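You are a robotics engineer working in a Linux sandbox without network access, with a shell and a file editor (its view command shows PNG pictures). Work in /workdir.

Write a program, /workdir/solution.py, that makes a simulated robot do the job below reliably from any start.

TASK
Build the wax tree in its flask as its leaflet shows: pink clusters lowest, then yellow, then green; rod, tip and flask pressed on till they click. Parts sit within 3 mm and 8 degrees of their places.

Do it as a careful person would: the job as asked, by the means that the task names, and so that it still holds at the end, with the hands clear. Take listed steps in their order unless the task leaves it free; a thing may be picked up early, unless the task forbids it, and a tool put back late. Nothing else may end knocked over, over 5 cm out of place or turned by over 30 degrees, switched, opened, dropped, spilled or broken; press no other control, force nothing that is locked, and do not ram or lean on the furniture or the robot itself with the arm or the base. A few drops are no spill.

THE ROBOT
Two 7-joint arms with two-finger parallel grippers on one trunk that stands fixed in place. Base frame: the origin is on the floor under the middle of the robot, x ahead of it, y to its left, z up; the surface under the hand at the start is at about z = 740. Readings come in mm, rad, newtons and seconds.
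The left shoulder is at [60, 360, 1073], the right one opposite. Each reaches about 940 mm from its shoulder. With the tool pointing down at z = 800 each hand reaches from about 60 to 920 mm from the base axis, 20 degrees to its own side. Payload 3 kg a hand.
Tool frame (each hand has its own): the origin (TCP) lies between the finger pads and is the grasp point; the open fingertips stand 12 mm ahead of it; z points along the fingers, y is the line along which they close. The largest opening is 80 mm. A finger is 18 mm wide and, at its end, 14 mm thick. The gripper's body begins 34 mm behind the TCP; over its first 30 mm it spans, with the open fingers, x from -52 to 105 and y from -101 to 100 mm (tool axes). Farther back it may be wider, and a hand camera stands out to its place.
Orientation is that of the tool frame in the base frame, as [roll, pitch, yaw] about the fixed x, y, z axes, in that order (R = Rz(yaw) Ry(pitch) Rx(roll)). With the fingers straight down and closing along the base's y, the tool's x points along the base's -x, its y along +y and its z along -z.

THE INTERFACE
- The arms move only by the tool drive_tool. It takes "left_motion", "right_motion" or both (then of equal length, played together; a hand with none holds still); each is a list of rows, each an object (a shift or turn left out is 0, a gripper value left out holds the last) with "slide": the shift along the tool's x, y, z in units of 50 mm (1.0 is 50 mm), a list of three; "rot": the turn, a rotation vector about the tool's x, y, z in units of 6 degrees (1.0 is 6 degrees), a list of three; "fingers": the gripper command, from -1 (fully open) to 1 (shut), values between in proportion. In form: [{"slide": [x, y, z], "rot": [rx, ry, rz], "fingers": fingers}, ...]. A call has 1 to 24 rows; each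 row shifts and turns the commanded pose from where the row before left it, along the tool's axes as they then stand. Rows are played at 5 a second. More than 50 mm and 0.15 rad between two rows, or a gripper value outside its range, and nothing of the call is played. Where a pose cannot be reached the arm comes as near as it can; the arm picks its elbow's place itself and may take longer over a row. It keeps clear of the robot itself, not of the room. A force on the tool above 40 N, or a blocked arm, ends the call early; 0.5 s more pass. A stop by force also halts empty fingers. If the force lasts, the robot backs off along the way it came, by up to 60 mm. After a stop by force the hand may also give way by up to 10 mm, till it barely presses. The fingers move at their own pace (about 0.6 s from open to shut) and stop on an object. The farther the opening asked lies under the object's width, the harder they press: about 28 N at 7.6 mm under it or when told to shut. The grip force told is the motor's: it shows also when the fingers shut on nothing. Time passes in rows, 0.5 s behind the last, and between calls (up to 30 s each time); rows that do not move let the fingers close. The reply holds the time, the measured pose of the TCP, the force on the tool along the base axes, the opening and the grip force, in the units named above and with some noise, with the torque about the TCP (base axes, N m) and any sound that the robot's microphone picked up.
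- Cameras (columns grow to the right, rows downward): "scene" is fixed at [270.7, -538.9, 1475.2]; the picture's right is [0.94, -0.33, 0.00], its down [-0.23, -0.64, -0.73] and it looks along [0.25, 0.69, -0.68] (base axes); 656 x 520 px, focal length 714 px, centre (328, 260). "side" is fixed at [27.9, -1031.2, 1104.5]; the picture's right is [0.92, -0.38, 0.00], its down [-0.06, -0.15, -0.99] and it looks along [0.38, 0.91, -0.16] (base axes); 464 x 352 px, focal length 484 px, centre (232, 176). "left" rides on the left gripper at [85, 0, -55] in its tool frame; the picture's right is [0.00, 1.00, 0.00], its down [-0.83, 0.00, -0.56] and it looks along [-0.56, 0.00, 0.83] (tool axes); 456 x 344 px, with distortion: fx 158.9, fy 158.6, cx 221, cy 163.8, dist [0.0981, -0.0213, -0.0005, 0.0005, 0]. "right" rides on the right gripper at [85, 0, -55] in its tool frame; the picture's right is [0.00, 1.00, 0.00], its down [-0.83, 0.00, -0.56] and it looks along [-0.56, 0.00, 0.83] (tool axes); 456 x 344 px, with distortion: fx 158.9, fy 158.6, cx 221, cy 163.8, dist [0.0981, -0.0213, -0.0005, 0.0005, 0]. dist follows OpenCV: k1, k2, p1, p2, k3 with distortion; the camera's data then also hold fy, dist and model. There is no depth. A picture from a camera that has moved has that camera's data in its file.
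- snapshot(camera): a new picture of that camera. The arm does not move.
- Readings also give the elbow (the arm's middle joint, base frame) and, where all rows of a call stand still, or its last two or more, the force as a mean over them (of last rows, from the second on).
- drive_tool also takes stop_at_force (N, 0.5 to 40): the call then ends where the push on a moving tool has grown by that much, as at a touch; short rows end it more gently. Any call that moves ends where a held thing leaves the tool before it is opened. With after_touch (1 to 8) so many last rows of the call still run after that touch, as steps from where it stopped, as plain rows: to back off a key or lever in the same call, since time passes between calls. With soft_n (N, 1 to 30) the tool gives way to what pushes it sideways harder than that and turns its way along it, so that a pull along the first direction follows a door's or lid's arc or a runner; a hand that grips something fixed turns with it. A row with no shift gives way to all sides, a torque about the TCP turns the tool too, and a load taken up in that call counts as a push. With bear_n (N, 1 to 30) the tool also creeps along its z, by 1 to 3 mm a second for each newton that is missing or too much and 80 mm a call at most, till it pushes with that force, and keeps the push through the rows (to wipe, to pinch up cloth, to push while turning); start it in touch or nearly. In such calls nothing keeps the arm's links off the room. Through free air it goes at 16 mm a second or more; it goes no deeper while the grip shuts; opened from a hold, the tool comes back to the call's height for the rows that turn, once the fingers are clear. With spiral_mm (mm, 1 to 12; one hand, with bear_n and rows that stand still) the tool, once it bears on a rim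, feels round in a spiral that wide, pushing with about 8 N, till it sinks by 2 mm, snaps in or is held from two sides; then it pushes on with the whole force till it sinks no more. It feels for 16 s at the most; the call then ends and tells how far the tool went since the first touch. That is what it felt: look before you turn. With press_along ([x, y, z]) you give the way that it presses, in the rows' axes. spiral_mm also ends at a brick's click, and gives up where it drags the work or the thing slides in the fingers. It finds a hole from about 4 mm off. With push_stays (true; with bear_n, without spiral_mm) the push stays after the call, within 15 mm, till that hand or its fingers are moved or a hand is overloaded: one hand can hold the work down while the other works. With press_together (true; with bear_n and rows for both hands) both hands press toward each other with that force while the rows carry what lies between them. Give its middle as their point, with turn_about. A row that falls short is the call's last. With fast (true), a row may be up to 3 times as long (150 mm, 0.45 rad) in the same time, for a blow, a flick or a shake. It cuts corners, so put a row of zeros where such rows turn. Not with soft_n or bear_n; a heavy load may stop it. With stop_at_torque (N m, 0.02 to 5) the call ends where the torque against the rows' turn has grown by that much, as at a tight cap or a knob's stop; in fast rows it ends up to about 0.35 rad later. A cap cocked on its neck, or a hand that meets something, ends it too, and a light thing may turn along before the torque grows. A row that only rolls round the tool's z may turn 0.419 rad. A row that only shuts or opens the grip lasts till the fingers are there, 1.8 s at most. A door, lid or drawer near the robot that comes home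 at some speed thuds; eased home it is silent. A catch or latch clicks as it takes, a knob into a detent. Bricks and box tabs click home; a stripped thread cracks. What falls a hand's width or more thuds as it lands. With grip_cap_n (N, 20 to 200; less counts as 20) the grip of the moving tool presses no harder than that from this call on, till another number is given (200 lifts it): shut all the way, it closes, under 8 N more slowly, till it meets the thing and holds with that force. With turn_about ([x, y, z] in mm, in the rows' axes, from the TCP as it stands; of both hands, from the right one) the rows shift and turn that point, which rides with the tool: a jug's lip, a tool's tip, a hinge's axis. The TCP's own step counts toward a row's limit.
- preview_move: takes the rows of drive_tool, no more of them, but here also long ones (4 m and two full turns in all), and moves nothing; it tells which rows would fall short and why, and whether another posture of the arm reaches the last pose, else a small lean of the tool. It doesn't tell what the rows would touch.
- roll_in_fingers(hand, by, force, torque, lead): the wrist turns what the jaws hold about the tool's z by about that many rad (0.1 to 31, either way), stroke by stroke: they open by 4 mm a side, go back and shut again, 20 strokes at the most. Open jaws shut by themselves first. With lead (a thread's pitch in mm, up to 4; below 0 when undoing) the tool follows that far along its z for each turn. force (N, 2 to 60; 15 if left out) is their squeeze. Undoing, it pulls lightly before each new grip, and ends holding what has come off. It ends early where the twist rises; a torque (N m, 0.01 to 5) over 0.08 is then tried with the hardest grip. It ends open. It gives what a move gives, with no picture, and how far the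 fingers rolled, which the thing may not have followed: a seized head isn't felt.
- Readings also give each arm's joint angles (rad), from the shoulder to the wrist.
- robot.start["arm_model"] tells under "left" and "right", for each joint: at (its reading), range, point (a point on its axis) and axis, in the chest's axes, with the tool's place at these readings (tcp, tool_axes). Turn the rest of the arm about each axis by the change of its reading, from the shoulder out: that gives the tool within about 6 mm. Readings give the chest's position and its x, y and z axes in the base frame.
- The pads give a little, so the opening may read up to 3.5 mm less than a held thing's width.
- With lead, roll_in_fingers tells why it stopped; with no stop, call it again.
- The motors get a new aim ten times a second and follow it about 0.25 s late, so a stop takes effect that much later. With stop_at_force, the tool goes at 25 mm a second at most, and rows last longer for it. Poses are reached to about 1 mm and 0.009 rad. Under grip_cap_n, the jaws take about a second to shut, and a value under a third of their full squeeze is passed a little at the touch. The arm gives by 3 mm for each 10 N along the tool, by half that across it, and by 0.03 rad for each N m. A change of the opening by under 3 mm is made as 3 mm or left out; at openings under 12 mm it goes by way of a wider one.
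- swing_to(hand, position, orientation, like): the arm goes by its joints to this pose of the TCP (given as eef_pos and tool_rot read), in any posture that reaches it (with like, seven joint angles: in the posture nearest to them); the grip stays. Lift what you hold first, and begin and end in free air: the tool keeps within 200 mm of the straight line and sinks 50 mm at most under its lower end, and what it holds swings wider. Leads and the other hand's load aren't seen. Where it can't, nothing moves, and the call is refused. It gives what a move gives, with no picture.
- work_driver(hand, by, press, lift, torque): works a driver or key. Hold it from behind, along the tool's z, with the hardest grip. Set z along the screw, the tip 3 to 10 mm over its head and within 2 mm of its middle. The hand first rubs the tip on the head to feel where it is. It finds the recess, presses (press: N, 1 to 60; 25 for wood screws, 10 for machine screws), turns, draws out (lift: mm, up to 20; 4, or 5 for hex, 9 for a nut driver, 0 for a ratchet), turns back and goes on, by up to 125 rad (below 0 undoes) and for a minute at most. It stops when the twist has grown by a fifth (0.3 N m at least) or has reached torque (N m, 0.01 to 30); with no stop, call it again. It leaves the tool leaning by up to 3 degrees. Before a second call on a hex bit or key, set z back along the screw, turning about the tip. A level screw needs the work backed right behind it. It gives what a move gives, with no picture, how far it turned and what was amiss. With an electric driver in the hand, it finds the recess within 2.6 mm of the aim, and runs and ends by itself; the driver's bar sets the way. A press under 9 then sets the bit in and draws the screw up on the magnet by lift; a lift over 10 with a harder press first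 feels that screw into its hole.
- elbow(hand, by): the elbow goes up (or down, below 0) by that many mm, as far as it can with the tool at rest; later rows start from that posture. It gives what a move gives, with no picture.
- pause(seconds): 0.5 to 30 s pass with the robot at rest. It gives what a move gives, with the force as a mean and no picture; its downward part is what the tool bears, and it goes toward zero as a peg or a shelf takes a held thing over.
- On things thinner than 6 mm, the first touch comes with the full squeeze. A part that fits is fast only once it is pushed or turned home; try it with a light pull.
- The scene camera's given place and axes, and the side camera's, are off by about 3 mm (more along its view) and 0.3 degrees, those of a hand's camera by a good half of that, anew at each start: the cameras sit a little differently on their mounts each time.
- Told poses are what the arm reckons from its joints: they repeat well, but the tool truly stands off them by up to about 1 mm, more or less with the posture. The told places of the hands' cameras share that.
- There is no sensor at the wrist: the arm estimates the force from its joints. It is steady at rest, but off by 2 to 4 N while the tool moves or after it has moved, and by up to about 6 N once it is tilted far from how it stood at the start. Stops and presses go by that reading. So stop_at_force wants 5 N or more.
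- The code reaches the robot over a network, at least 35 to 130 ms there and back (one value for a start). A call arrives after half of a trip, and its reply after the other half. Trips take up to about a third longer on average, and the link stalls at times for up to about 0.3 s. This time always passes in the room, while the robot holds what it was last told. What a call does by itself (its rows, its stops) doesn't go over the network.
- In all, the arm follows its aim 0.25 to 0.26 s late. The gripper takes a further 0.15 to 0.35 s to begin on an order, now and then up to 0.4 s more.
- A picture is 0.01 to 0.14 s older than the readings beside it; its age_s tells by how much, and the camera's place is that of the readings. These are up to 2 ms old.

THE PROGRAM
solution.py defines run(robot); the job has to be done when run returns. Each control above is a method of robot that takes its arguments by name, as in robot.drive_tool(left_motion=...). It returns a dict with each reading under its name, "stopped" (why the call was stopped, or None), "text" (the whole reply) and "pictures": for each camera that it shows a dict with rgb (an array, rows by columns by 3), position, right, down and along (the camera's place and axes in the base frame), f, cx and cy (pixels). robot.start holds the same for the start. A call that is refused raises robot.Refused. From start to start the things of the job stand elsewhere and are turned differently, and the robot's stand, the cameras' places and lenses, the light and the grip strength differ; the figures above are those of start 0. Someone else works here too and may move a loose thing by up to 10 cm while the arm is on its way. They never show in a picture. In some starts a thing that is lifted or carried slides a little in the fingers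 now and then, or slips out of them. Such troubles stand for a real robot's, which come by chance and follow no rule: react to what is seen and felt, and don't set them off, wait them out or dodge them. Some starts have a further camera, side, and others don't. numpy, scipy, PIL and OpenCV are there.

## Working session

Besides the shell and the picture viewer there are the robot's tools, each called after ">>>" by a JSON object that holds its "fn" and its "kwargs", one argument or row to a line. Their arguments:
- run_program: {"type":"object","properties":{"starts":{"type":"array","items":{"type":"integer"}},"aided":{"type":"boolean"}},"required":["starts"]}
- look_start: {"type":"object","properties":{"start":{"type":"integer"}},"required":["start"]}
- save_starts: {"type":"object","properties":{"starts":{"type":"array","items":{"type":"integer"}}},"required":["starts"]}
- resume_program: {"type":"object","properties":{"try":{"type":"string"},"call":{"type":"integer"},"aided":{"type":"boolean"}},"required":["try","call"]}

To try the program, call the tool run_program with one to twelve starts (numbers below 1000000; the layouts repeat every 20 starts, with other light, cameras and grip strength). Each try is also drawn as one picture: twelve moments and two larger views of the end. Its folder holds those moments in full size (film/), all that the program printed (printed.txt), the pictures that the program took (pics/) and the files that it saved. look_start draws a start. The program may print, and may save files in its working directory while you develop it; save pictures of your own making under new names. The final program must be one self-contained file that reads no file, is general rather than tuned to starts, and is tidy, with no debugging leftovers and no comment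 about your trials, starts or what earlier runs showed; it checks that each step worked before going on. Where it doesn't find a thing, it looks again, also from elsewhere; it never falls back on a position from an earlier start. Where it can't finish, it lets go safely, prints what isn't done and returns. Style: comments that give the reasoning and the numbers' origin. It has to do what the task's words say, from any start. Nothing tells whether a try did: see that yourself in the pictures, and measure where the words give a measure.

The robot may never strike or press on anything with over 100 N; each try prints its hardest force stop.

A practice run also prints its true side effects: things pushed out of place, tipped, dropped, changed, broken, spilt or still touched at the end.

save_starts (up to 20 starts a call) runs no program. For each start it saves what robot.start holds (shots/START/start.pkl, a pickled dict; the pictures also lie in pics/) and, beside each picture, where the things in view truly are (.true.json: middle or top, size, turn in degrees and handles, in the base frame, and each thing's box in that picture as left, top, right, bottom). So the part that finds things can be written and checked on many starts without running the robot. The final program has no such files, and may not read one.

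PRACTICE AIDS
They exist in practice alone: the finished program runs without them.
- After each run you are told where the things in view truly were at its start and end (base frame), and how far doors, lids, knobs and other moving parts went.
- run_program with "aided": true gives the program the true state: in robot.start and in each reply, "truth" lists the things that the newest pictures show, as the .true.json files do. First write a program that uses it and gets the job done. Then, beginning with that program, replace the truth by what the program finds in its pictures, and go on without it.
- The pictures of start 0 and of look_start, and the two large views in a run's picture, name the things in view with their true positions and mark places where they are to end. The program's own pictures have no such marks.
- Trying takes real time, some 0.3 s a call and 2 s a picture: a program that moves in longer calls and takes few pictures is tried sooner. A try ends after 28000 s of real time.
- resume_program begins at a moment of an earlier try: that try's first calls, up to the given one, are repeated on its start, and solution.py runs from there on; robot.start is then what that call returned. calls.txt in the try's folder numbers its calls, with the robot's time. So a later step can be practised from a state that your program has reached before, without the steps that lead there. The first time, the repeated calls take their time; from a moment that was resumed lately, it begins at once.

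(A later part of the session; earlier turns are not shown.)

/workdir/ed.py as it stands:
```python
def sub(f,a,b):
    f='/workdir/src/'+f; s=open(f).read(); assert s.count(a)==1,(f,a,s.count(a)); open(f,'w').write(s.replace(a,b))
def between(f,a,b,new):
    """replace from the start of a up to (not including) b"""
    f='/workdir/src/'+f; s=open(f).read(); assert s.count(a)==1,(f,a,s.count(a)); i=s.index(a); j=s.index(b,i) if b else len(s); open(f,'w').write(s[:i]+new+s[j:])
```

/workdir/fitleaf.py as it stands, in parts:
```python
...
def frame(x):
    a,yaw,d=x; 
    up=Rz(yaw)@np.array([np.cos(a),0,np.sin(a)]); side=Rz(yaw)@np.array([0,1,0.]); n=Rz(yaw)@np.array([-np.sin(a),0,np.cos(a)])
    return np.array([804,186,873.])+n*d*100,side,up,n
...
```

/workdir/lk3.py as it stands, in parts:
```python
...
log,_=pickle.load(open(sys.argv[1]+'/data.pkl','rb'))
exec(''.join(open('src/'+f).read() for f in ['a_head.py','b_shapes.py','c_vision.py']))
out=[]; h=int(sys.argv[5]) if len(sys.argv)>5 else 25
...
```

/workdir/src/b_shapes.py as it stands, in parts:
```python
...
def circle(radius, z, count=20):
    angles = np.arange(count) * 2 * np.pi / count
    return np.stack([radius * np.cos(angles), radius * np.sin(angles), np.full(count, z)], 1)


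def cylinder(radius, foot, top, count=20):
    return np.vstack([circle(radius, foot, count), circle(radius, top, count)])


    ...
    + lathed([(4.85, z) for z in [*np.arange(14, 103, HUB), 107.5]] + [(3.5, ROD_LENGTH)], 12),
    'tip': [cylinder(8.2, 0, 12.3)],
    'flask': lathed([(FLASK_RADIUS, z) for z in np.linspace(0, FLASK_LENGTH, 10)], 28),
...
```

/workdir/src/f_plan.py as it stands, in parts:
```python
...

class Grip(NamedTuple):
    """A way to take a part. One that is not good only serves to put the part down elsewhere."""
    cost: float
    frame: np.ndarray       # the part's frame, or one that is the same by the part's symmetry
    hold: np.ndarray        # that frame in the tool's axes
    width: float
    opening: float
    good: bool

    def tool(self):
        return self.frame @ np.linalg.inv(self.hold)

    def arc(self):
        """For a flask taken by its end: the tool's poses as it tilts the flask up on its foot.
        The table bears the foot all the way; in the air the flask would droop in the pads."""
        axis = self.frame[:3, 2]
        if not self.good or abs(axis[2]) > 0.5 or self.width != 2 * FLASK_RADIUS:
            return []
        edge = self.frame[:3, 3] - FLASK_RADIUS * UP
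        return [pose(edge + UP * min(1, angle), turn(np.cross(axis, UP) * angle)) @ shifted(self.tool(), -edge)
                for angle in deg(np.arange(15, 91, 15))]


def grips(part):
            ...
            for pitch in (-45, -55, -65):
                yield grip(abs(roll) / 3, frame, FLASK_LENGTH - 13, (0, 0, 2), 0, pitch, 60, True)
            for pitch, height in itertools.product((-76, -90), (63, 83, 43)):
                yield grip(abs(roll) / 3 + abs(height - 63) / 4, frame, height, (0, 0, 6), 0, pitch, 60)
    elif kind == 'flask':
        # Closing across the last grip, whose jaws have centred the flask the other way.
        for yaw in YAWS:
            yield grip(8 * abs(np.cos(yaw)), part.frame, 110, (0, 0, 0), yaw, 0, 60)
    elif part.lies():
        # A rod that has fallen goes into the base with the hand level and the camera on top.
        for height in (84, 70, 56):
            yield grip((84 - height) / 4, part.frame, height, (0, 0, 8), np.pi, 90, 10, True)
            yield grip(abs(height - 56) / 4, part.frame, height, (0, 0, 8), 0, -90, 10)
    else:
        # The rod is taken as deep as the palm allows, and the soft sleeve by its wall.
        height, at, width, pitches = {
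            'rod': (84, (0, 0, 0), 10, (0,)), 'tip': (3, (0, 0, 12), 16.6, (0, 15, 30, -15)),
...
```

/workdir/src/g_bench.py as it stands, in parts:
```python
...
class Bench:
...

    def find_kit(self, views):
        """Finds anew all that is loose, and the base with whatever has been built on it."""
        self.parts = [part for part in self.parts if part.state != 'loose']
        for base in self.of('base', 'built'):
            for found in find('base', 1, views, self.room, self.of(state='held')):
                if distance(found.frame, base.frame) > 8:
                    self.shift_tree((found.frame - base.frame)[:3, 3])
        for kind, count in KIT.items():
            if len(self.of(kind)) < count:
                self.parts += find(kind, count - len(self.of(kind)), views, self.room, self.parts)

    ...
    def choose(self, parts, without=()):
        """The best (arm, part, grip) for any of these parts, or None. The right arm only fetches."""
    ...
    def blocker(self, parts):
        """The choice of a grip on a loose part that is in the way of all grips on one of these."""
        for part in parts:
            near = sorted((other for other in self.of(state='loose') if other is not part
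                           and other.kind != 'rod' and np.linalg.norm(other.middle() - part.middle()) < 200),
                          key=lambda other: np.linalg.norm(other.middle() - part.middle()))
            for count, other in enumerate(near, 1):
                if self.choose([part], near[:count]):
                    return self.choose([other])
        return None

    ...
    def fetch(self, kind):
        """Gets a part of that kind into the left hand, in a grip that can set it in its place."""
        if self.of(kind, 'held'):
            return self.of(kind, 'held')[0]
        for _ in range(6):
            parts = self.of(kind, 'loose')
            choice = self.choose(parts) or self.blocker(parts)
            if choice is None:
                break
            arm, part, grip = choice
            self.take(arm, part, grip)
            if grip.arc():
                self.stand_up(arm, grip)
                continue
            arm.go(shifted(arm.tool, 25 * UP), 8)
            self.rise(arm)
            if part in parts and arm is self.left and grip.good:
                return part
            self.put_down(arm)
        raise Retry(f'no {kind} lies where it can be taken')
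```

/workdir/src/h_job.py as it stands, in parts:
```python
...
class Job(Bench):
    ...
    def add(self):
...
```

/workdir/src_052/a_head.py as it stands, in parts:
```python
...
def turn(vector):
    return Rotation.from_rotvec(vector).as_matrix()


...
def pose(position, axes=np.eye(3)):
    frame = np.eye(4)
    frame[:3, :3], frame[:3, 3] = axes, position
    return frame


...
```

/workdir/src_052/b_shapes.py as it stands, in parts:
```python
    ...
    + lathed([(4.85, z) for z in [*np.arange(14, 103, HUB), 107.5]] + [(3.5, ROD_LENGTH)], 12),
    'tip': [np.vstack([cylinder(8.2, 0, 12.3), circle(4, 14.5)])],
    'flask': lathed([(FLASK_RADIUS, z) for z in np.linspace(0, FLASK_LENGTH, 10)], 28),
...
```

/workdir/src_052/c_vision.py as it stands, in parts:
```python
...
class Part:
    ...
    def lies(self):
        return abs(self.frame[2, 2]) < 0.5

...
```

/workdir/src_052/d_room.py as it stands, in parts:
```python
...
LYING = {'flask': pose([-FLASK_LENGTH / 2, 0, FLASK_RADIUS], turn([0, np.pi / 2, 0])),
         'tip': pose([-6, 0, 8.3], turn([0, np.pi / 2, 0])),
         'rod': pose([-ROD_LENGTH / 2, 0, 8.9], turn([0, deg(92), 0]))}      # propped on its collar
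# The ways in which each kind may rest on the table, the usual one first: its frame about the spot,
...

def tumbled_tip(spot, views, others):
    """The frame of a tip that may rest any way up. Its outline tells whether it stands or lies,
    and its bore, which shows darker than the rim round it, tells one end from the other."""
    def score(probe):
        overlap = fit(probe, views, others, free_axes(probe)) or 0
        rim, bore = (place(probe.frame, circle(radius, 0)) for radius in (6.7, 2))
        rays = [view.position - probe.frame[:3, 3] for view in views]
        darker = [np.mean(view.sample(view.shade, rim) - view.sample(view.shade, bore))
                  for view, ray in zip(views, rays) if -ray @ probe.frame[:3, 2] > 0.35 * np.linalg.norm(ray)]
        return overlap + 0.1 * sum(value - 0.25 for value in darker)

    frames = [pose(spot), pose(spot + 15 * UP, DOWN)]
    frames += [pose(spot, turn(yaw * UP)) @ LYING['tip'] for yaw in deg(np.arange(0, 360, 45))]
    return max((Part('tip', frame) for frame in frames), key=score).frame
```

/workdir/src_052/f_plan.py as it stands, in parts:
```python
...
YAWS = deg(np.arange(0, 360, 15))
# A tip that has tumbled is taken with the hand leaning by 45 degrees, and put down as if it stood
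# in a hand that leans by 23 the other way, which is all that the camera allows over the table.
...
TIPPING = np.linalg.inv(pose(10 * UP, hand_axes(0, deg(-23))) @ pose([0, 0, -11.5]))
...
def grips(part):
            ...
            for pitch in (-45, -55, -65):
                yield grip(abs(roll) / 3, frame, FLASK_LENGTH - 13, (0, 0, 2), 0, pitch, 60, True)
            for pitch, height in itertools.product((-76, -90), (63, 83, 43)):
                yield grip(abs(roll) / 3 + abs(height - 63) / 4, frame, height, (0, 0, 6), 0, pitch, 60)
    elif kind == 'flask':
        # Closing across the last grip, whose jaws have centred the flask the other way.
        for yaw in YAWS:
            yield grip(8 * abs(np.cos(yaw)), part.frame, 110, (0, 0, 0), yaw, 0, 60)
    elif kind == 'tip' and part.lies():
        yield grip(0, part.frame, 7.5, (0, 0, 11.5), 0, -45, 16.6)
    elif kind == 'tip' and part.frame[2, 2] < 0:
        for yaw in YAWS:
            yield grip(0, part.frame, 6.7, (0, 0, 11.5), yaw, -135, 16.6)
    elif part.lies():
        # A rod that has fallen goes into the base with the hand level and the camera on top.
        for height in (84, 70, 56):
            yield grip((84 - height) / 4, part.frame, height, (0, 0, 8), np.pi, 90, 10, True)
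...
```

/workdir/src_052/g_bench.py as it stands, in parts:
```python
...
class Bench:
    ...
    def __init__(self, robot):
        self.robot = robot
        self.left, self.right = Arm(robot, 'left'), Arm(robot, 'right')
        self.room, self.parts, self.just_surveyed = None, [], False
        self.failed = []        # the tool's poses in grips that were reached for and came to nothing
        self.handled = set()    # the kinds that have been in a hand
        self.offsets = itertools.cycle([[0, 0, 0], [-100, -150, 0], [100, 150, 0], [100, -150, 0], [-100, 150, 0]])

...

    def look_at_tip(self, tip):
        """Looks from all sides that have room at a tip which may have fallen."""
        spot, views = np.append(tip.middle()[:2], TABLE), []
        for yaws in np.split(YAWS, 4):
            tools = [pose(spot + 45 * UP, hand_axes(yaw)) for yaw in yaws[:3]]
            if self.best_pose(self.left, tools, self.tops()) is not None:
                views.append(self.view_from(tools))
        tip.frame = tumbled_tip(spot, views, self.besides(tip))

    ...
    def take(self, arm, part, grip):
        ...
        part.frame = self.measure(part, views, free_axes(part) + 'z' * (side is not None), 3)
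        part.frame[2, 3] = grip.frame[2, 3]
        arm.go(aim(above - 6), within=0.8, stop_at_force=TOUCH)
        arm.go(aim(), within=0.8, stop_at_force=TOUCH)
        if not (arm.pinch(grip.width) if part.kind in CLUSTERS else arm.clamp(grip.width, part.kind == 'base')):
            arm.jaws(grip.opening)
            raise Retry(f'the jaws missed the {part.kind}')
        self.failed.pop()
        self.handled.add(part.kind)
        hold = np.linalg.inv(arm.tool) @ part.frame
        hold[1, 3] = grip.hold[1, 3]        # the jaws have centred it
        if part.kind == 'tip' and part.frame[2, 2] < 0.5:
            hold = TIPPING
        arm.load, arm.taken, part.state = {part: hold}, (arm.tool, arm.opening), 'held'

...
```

>>> {"fn": "run_program", "kwargs": {
  "starts": [337,330],
  "aided": true
}}

```text
start 337: the program ran to its end; ended at 2324 s after 1298 calls; force stops 0; side effects: none; picture: runs/052_start337/film.png
truly, at the start (base frame, mm): sprue base middle [347.0, 125.0, 748.0], turned 34.0 degrees; bead cluster middle [452.0, 26.0, 746.0], turned -53.0 degrees; bead cluster middle [372.0, 336.0, 746.0], turned 48.0 degrees; disc cluster middle [435.0, 162.0, 746.0], turned 70.0 degrees; disc cluster middle [638.0, 329.0, 746.0], turned -124.0 degrees; earring cluster middle [368.0, -69.0, 746.0], turned -114.0 degrees; earring cluster middle [549.0, 113.0, 746.0], turned 108.0 degrees; earring cluster middle [627.0, 81.0, 746.0], turned -15.0 degrees; earring cluster middle [527.0, 295.0, 746.0], turned 170.0 degrees; flask sleeve middle [454.0, -142.0, 757.0], turned 9.0 degrees; sprue rod middle [555.0, 20.0, 805.0], turned -90.0 degrees; wax tip middle [308.0, 241.0, 747.0], turned 17.0 degrees; casting flask middle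 [601.0, -121.0, 770.0], turned 168.0 degrees; hatch panel middle [540.0, -263.0, 786.0], turned 180.0 degrees; barrel panel middle [540.0, -305.0, 786.0], turned 0.0 degrees; barrel panel middle [540.0, -343.0, 786.0], turned 0.0 degrees
truly, at the end (base frame, mm): sprue base middle [347.0, 125.0, 748.0], turned 34.0 degrees; bead cluster middle [452.0, 26.0, 746.0], turned -53.0 degrees; bead cluster middle [372.0, 336.0, 746.0], turned 48.0 degrees; disc cluster middle [435.0, 162.0, 746.0], turned 70.0 degrees; disc cluster middle [638.0, 329.0, 746.0], turned -124.0 degrees; earring cluster middle [368.0, -69.0, 746.0], turned -114.0 degrees; earring cluster middle [549.0, 113.0, 746.0], turned 108.0 degrees; earring cluster middle [627.0, 81.0, 746.0], turned -15.0 degrees; earring cluster middle [527.0, 295.0, 746.0], turned 170.0 degrees; flask sleeve middle [454.0, -142.0, 757.0], turned 9.0 degrees; sprue rod middle [555.0, 20.0, 805.0], turned -90.0 degrees; wax tip middle [539.0, 207.0, 747.0], turned -149.0 degrees; casting flask middle [601.0, -121.0, 770.0], turned 168.0 degrees; wax tree leaflet middle [800.0, 154.0, 873.0], turned -89.0 degrees; bearing bush middle [308.0, -425.0, 748.0], turned -90.0 degrees; contact ring middle [365.0, -454.0, 746.0], turned -90.0 degrees
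TIP 73 4 views: axis [0. 0. 1.] mid [449.6 250.2 747.2] [([351.0, 236.0, 747.0], 25.0, 0)]
Retry 77 the tip is not where it should be
TIP 104 0 views: axis [0. 0. 1.] mid [350.5 237.1 747.2] [([351.0, 236.0, 747.0], 25.0, 0)]
TIP 149 4 views: axis [0. 0. 1.] mid [530.1 210.4 747.2] [([530.0, 210.0, 747.0], 25.0, 0)]
in hand [0]
TIP 221 4 views: axis [ 0.  0. -1.] mid [545.5 203.2 747.8] [([545.0, 203.0, 747.0], 92.0, 180)]
TIP 277 4 views: axis [ 0.  0. -1.] mid [540.6 207.6 747.8] [([540.0, 207.0, 747.0], 82.0, 180)]
TIP 334 4 views: axis [ 0.  0. -1.] mid [541.2 209.9 747.8] [([541.0, 210.0, 747.0], 97.0, 180)]
TIP 394 4 views: axis [ 0.  0. -1.] mid [541.2 206.3 747.8] [([541.0, 206.0, 747.0], 66.0, 180)]
TIP 451 4 views: axis [ 0.  0. -1.] mid [539.7 208.3 747.8] [([539.0, 208.0, 747.0], 47.0, 180)]
TIP 507 4 views: axis [ 0.  0. -1.] mid [541.7 207.9 747.8] [([541.0, 208.0, 747.0], 39.0, 180)]
Retry 542 no tip lies where it can be taken
TIP 592 4 views: axis [ 0.  0. -1.] mid [540.7 209.4 747.8] [([540.0, 209.0, 747.0], 41.0, 180)]
TIP 648 4 views: axis [ 0.  0. -1.] mid [540.6 208.2 747.8] [([540.0, 208.0, 747.0], 27.0, 180)]
TIP 704 4 views: axis [ 0.  0. -1.] mid [541.1 208.7 747.8] [([541.0, 208.0, 747.0], 16.0, 180)]
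TIP 760 4 views: axis [ 0.  0. -1.] mid [542.  210.7 747.8] [([542.0, 211.0, 747.0], 25.0, 180)]
TIP 818 4 views: axis [ 0.  0. -1.] mid [539.6 208.8 747.8] [([539.0, 208.0, 747.0], 23.0, 180)]
TIP 874 4 views: axis [ 0.  0. -1.] mid [541.3 206.3 747.8] [([541.0, 206.0, 747.0], 10.0, 180)]
Retry 907 no tip lies where it can be taken
TIP 957 4 views: axis [ 0.  0. -1.] mid [540.7 205.7 747.8] [([540.0, 205.0, 747.0], -21.0, 180)]
TIP 1013 4 views: axis [ 0.  0. -1.] mid [539.9 208.  747.8] [([540.0, 208.0, 747.0], -39.0, 180)]
TIP 1069 4 views: axis [ 0.  0. -1.] mid [540.6 205.7 747.8] [([540.0, 205.0, 747.0], -68.0, 180)]
TIP 1125 4 views: axis [ 0.  0. -1.] mid [541.3 207.9 747.8] [([541.0, 207.0, 747.0], -84.0, 180)]
TIP 1181 4 views: axis [ 0.  0. -1.] mid [540.3 206.6 747.8] [([540.0, 206.0, 747.0], -113.0, 180)]
TIP 1237 4 views: axis [ 0.  0. -1.] mid [541.5 207.3 747.8] [([541.0, 207.0, 747.0], -136.0, 180)]
Retry 1271 no tip lies where it can be taken

[1298 2324s] cpu 58

start 330: the program ran to its end; ended at 2802 s after 1478 calls; force stops 0; side effects: none; picture: runs/052_start330/film.png
truly, at the start (base frame, mm): sprue base middle [605.0, 138.0, 748.0], turned 5.0 degrees; bead cluster middle [549.0, 221.0, 746.0], turned 110.0 degrees; bead cluster middle [451.0, 113.0, 746.0], turned -63.0 degrees; disc cluster middle [462.0, 356.0, 746.0], turned 165.0 degrees; disc cluster middle [540.0, -81.0, 746.0], turned -78.0 degrees; earring cluster middle [541.0, 44.0, 746.0], turned -155.0 degrees; earring cluster middle [338.0, 338.0, 746.0], turned 139.0 degrees; earring cluster middle [419.0, -3.0, 746.0], turned 16.0 degrees; earring cluster middle [422.0, 196.0, 746.0], turned 95.0 degrees; flask sleeve middle [514.0, -165.0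, 757.0], turned 177.0 degrees; sprue rod middle [605.0, 20.0, 805.0], turned -90.0 degrees; wax tip middle [369.0, 237.0, 747.0], turned -1.0 degrees; casting flask middle [688.0, -104.0, 770.0], turned 171.0 degrees; hatch panel middle [590.0, -263.0, 786.0], turned 180.0 degrees; wax tree leaflet middle [855.0, 215.0, 873.0], turned -93.0 degrees; end plate middle [458.0, -280.0, 753.0], turned -90.0 degrees
truly, at the end (base frame, mm): sprue base middle [605.0, 138.0, 748.0], turned 5.0 degrees; bead cluster middle [549.0, 221.0, 746.0], turned 110.0 degrees; bead cluster middle [451.0, 113.0, 746.0], turned -63.0 degrees; disc cluster middle [462.0, 356.0, 746.0], turned 165.0 degrees; disc cluster middle [540.0, -81.0, 746.0], turned -78.0 degrees; earring cluster middle [541.0, 44.0, 746.0], turned -155.0 degrees; earring cluster middle [338.0, 338.0, 746.0], turned 139.0 degrees; earring cluster middle [419.0, -3.0, 746.0], turned 16.0 degrees; earring cluster middle [422.0, 196.0, 746.0], turned 95.0 degrees; flask sleeve middle [514.0, -165.0, 757.0], turned 177.0 degrees; sprue rod middle [605.0, 20.0, 805.0], turned -90.0 degrees; wax tip middle [373.0, -141.0, 747.0], turned 2.0 degrees; casting flask middle [688.0, -104.0, 770.0], turned 171.0 degrees; bearing bush middle [358.0, -425.0, 748.0], turned -90.0 degrees; contact ring middle [415.0, -454.0, 746.0], turned -90.0 degrees; shaft spacer middle [425.0, -398.0, 751.0], turned -90.0 degrees
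-140.4  747.8] [([371.0, -140.0, 747.0], -99.0, 180)]
TIP 255 4 views: axis [ 0.  0. -1.] mid [ 372.7 -140.1  747.8] [([373.0, -140.0, 747.0], -9.0, 180)]
TIP 309 4 views: axis [ 0.  0. -1.] mid [ 373.6 -140.9  747.8] [([373.0, -141.0, 747.0], 81.0, 180)]
TIP 365 4 views: axis [ 0.  0. -1.] mid [ 374.4 -140.6  747.8] [([374.0, -141.0, 747.0], 175.0, 180)]
TIP 421 4 views: axis [ 0.  0. -1.] mid [ 373.9 -140.1  747.8] [([374.0, -140.0, 747.0], -88.0, 180)]
Retry 455 no tip lies where it can be taken
TIP 500 3 views: axis [ 0.  0. -1.] mid [ 372.6 -139.5  747.8] [([372.0, -139.0, 747.0], -9.0, 180)]
TIP 549 3 views: axis [ 0.  0. -1.] mid [ 372.4 -141.2  747.8] [([372.0, -141.0, 747.0], 74.0, 180)]
TIP 599 3 views: axis [ 0.  0. -1.] mid [ 369.5 -141.7  747.8] [([369.0, -141.0, 747.0], 130.0, 180)]
TIP 647 3 views: axis [ 0.  0. -1.] mid [ 374.4 -141.3  747.8] [([374.0, -141.0, 747.0], -132.0, 180)]
TIP 695 3 views: axis [ 0.  0. -1.] mid [ 375.  -141.4  747.8] [([375.0, -141.0, 747.0], 5.0, 180)]
TIP 743 3 views: axis [ 0.  0. -1.] mid [ 374.3 -140.4  747.8] [([374.0, -140.0, 747.0], 114.0, 180)]
Retry 774 no tip lies where it can be taken
TIP 824 4 views: axis [ 0.  0. -1.] mid [ 370.3 -141.6  747.8] [([370.0, -142.0, 747.0], 174.0, 180)]
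TIP 878 4 views: axis [ 0.  0. -1.] mid [ 370.9 -141.4  747.8] [([371.0, -141.0, 747.0], -125.0, 180)]
TIP 933 4 views: axis [ 0.  0. -1.] mid [ 372.1 -141.1  747.8] [([372.0, -141.0, 747.0], -49.0, 180)]
TIP 991 4 views: axis [ 0.  0. -1.] mid [ 373.1 -141.4  747.8] [([373.0, -141.0, 747.0], 15.0, 180)]
TIP 1045 4 views: axis [ 0.  0. -1.] mid [ 372.9 -142.6  747.8] [([373.0, -143.0, 747.0], 69.0, 180)]
TIP 1099 4 views: axis [ 0.  0. -1.] mid [ 375.1 -141.2  747.8] [([375.0, -141.0, 747.0], 164.0, 180)]
Retry 1131 no tip lies where it can be taken
TIP 1176 3 views: axis [ 0.  0. -1.] mid [ 374.  -141.3  747.8] [([374.0, -141.0, 747.0], -113.0, 180)]
TIP 1224 3 views: axis [ 0.  0. -1.] mid [ 373.  -140.8  747.8] [([373.0, -140.0, 747.0], -42.0, 180)]
TIP 1272 3 views: axis [ 0.  0. -1.] mid [ 371.1 -142.   747.8] [([371.0, -142.0, 747.0], 25.0, 180)]
TIP 1322 3 views: axis [ 0.  0. -1.] mid [ 372.1 -142.4  747.8] [([372.0, -142.0, 747.0], 104.0, 180)]
TIP 1370 3 views: axis [ 0.  0. -1.] mid [ 373.5 -141.   747.8] [([373.0, -140.0, 747.0], -156.0, 180)]
TIP 1420 3 views: axis [ 0.  0. -1.] mid [ 371.4 -141.7  747.8] [([371.0, -141.0, 747.0], -87.0, 180)]
Retry 1451 no tip lies where it can be taken

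[1478 2802s] cpu 60
```

```bash
cd /workdir; cp -r src src_052; python3 - <<'EOF'
from ed import *
sub('b_shapes.py',"""    'tip': [np.vstack([cylinder(8.2, 0, 12.3), circle(4, 14.5)])],""","""    'tip': [cylinder(8.2, 0, 12.3)],""")
between('d_room.py','\n\ndef tumbled_tip(',None,'')
sub('d_room.py',"""         'tip': pose([-6, 0, 8.3], turn([0, np.pi / 2, 0])),\n""",'')
between('g_bench.py','    def look_at_tip(','    def find_kit(','')
between('g_bench.py',"""            for part in parts:
                if kind == 'tip' and kind in self.handled""","            choice = self.choose(parts)",'')
sub('g_bench.py','        self.handled.add(part.kind)\n','')
sub('g_bench.py','        self.handled = set()    # the kinds that have been in a hand\n','')
sub('g_bench.py','''        if part.kind == 'tip' and part.frame[2, 2] < 0.5:
            hold = TIPPING
''','')
between('f_plan.py',"    elif kind == 'tip' and part.lies():","    elif part.lies():",'')
between('f_plan.py',"# A tip that has tumbled","\n\nclass Grip(",'')
EOF
diff -r src_046 src; ./mk.sh dev
```

```text
diff -r src_046/g_bench.py src/g_bench.py
89c89,95
<             arm.swing(joints)
---
>             if any(part.lies() for part in arm.load):
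>                 # Slipping out at a swing's speed, it would roll far: it goes by slow rows.
>                 for stage in np.linspace(arm.joints, joints, 5)[1:]:
>                     arm.go(arm.tool_at(stage), 10, within=10)
>                     arm.swing(stage)
>             else:
>                 arm.swing(joints)
112a119,131
>     def view_from(self, tools):
>         """A view from the best of these poses, or from over it."""
>         arm = self.left
>         tool = self.best_pose(arm, tools, self.tops())
>         if tool is None:
>             tool = self.best_pose(arm, [self.hover(arm, tool) for tool in tools], self.tops())
>         if tool is None:
>             raise Retry('the hand has no room to look')
>         self.travel(arm, tool)
>         arm.jaws(80)
>         arm.go(tool, stop_at_force=TOUCH)
>         return self.look(arm)
> 
270c289
<     def free_spots(self):
---
>     def free_spots(self, margin):
273c292
<         spots = spots[self.room.inside(spots, 80) & (spots[:, 1] > self.room.left - KIT_WIDTH + 100)]
---
>         spots = spots[self.room.inside(spots, margin) & (spots[:, 1] > self.room.left - KIT_WIDTH + 100)]
299c318
<         rest = LYING[part.kind] if abs(hold[2, 2]) < 0.3 else np.eye(4)
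---
>         rest, margin = (LYING[part.kind], 130) if abs(hold[2, 2]) < 0.3 else (np.eye(4), 80)
306c325
<         for spot in self.free_spots():
---
>         for spot in self.free_spots(margin):
319c338
<             arm.go(arm.carrying(frame, 12), stop_at_force=TOUCH)
---
>             arm.go(arm.carrying(frame, 30), stop_at_force=TOUCH)    # the part may have slid down
diff -r src_046/h_job.py src/h_job.py
143,155d142
<     def view_from(self, tools):
<         """A view from the best of these poses near the tree."""
<         arm = self.left
<         tool = self.best_pose(arm, tools, self.tops())
<         if tool is None:
<             tool = self.best_pose(arm, [self.hover(arm, tool) for tool in tools], self.tops())
<         if tool is None:
<             raise Retry('the hand has no room at the tree')
<         self.travel(arm, tool)
<         arm.jaws(80)
<         arm.go(tool, stop_at_force=TOUCH)
<         return self.look(arm)
< 
195c182,183
<         """Pinches a cluster on the rod and turns it, and with it those that rest on it."""
---
>         """Pinches a cluster on the rod and turns it, and with it those that rest on it. It is
>         lifted a little, so as not to drag those below; under the tip the stack has 1 mm of play."""
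210c198,200
<             arm.slide(spun(arm.tool, angle, middle), stop_at_force=TOUCH)
---
>             lifted = shifted(arm.tool, (0.6 if self.of('tip', 'built') else 1.5) * UP)
>             for aim in (lifted, lifted, spun(lifted, angle, middle)):
>                 arm.slide(aim, stop_at_force=TOUCH)
239c229
<         if part.kind == 'base' or (part.kind in self.pressed and frame[2, 3] < part.frame[2, 3] + 2.5):
---
>         if part.kind == 'base' or (part.kind in self.pressed and frame[2, 3] < part.frame[2, 3] + 3):
```

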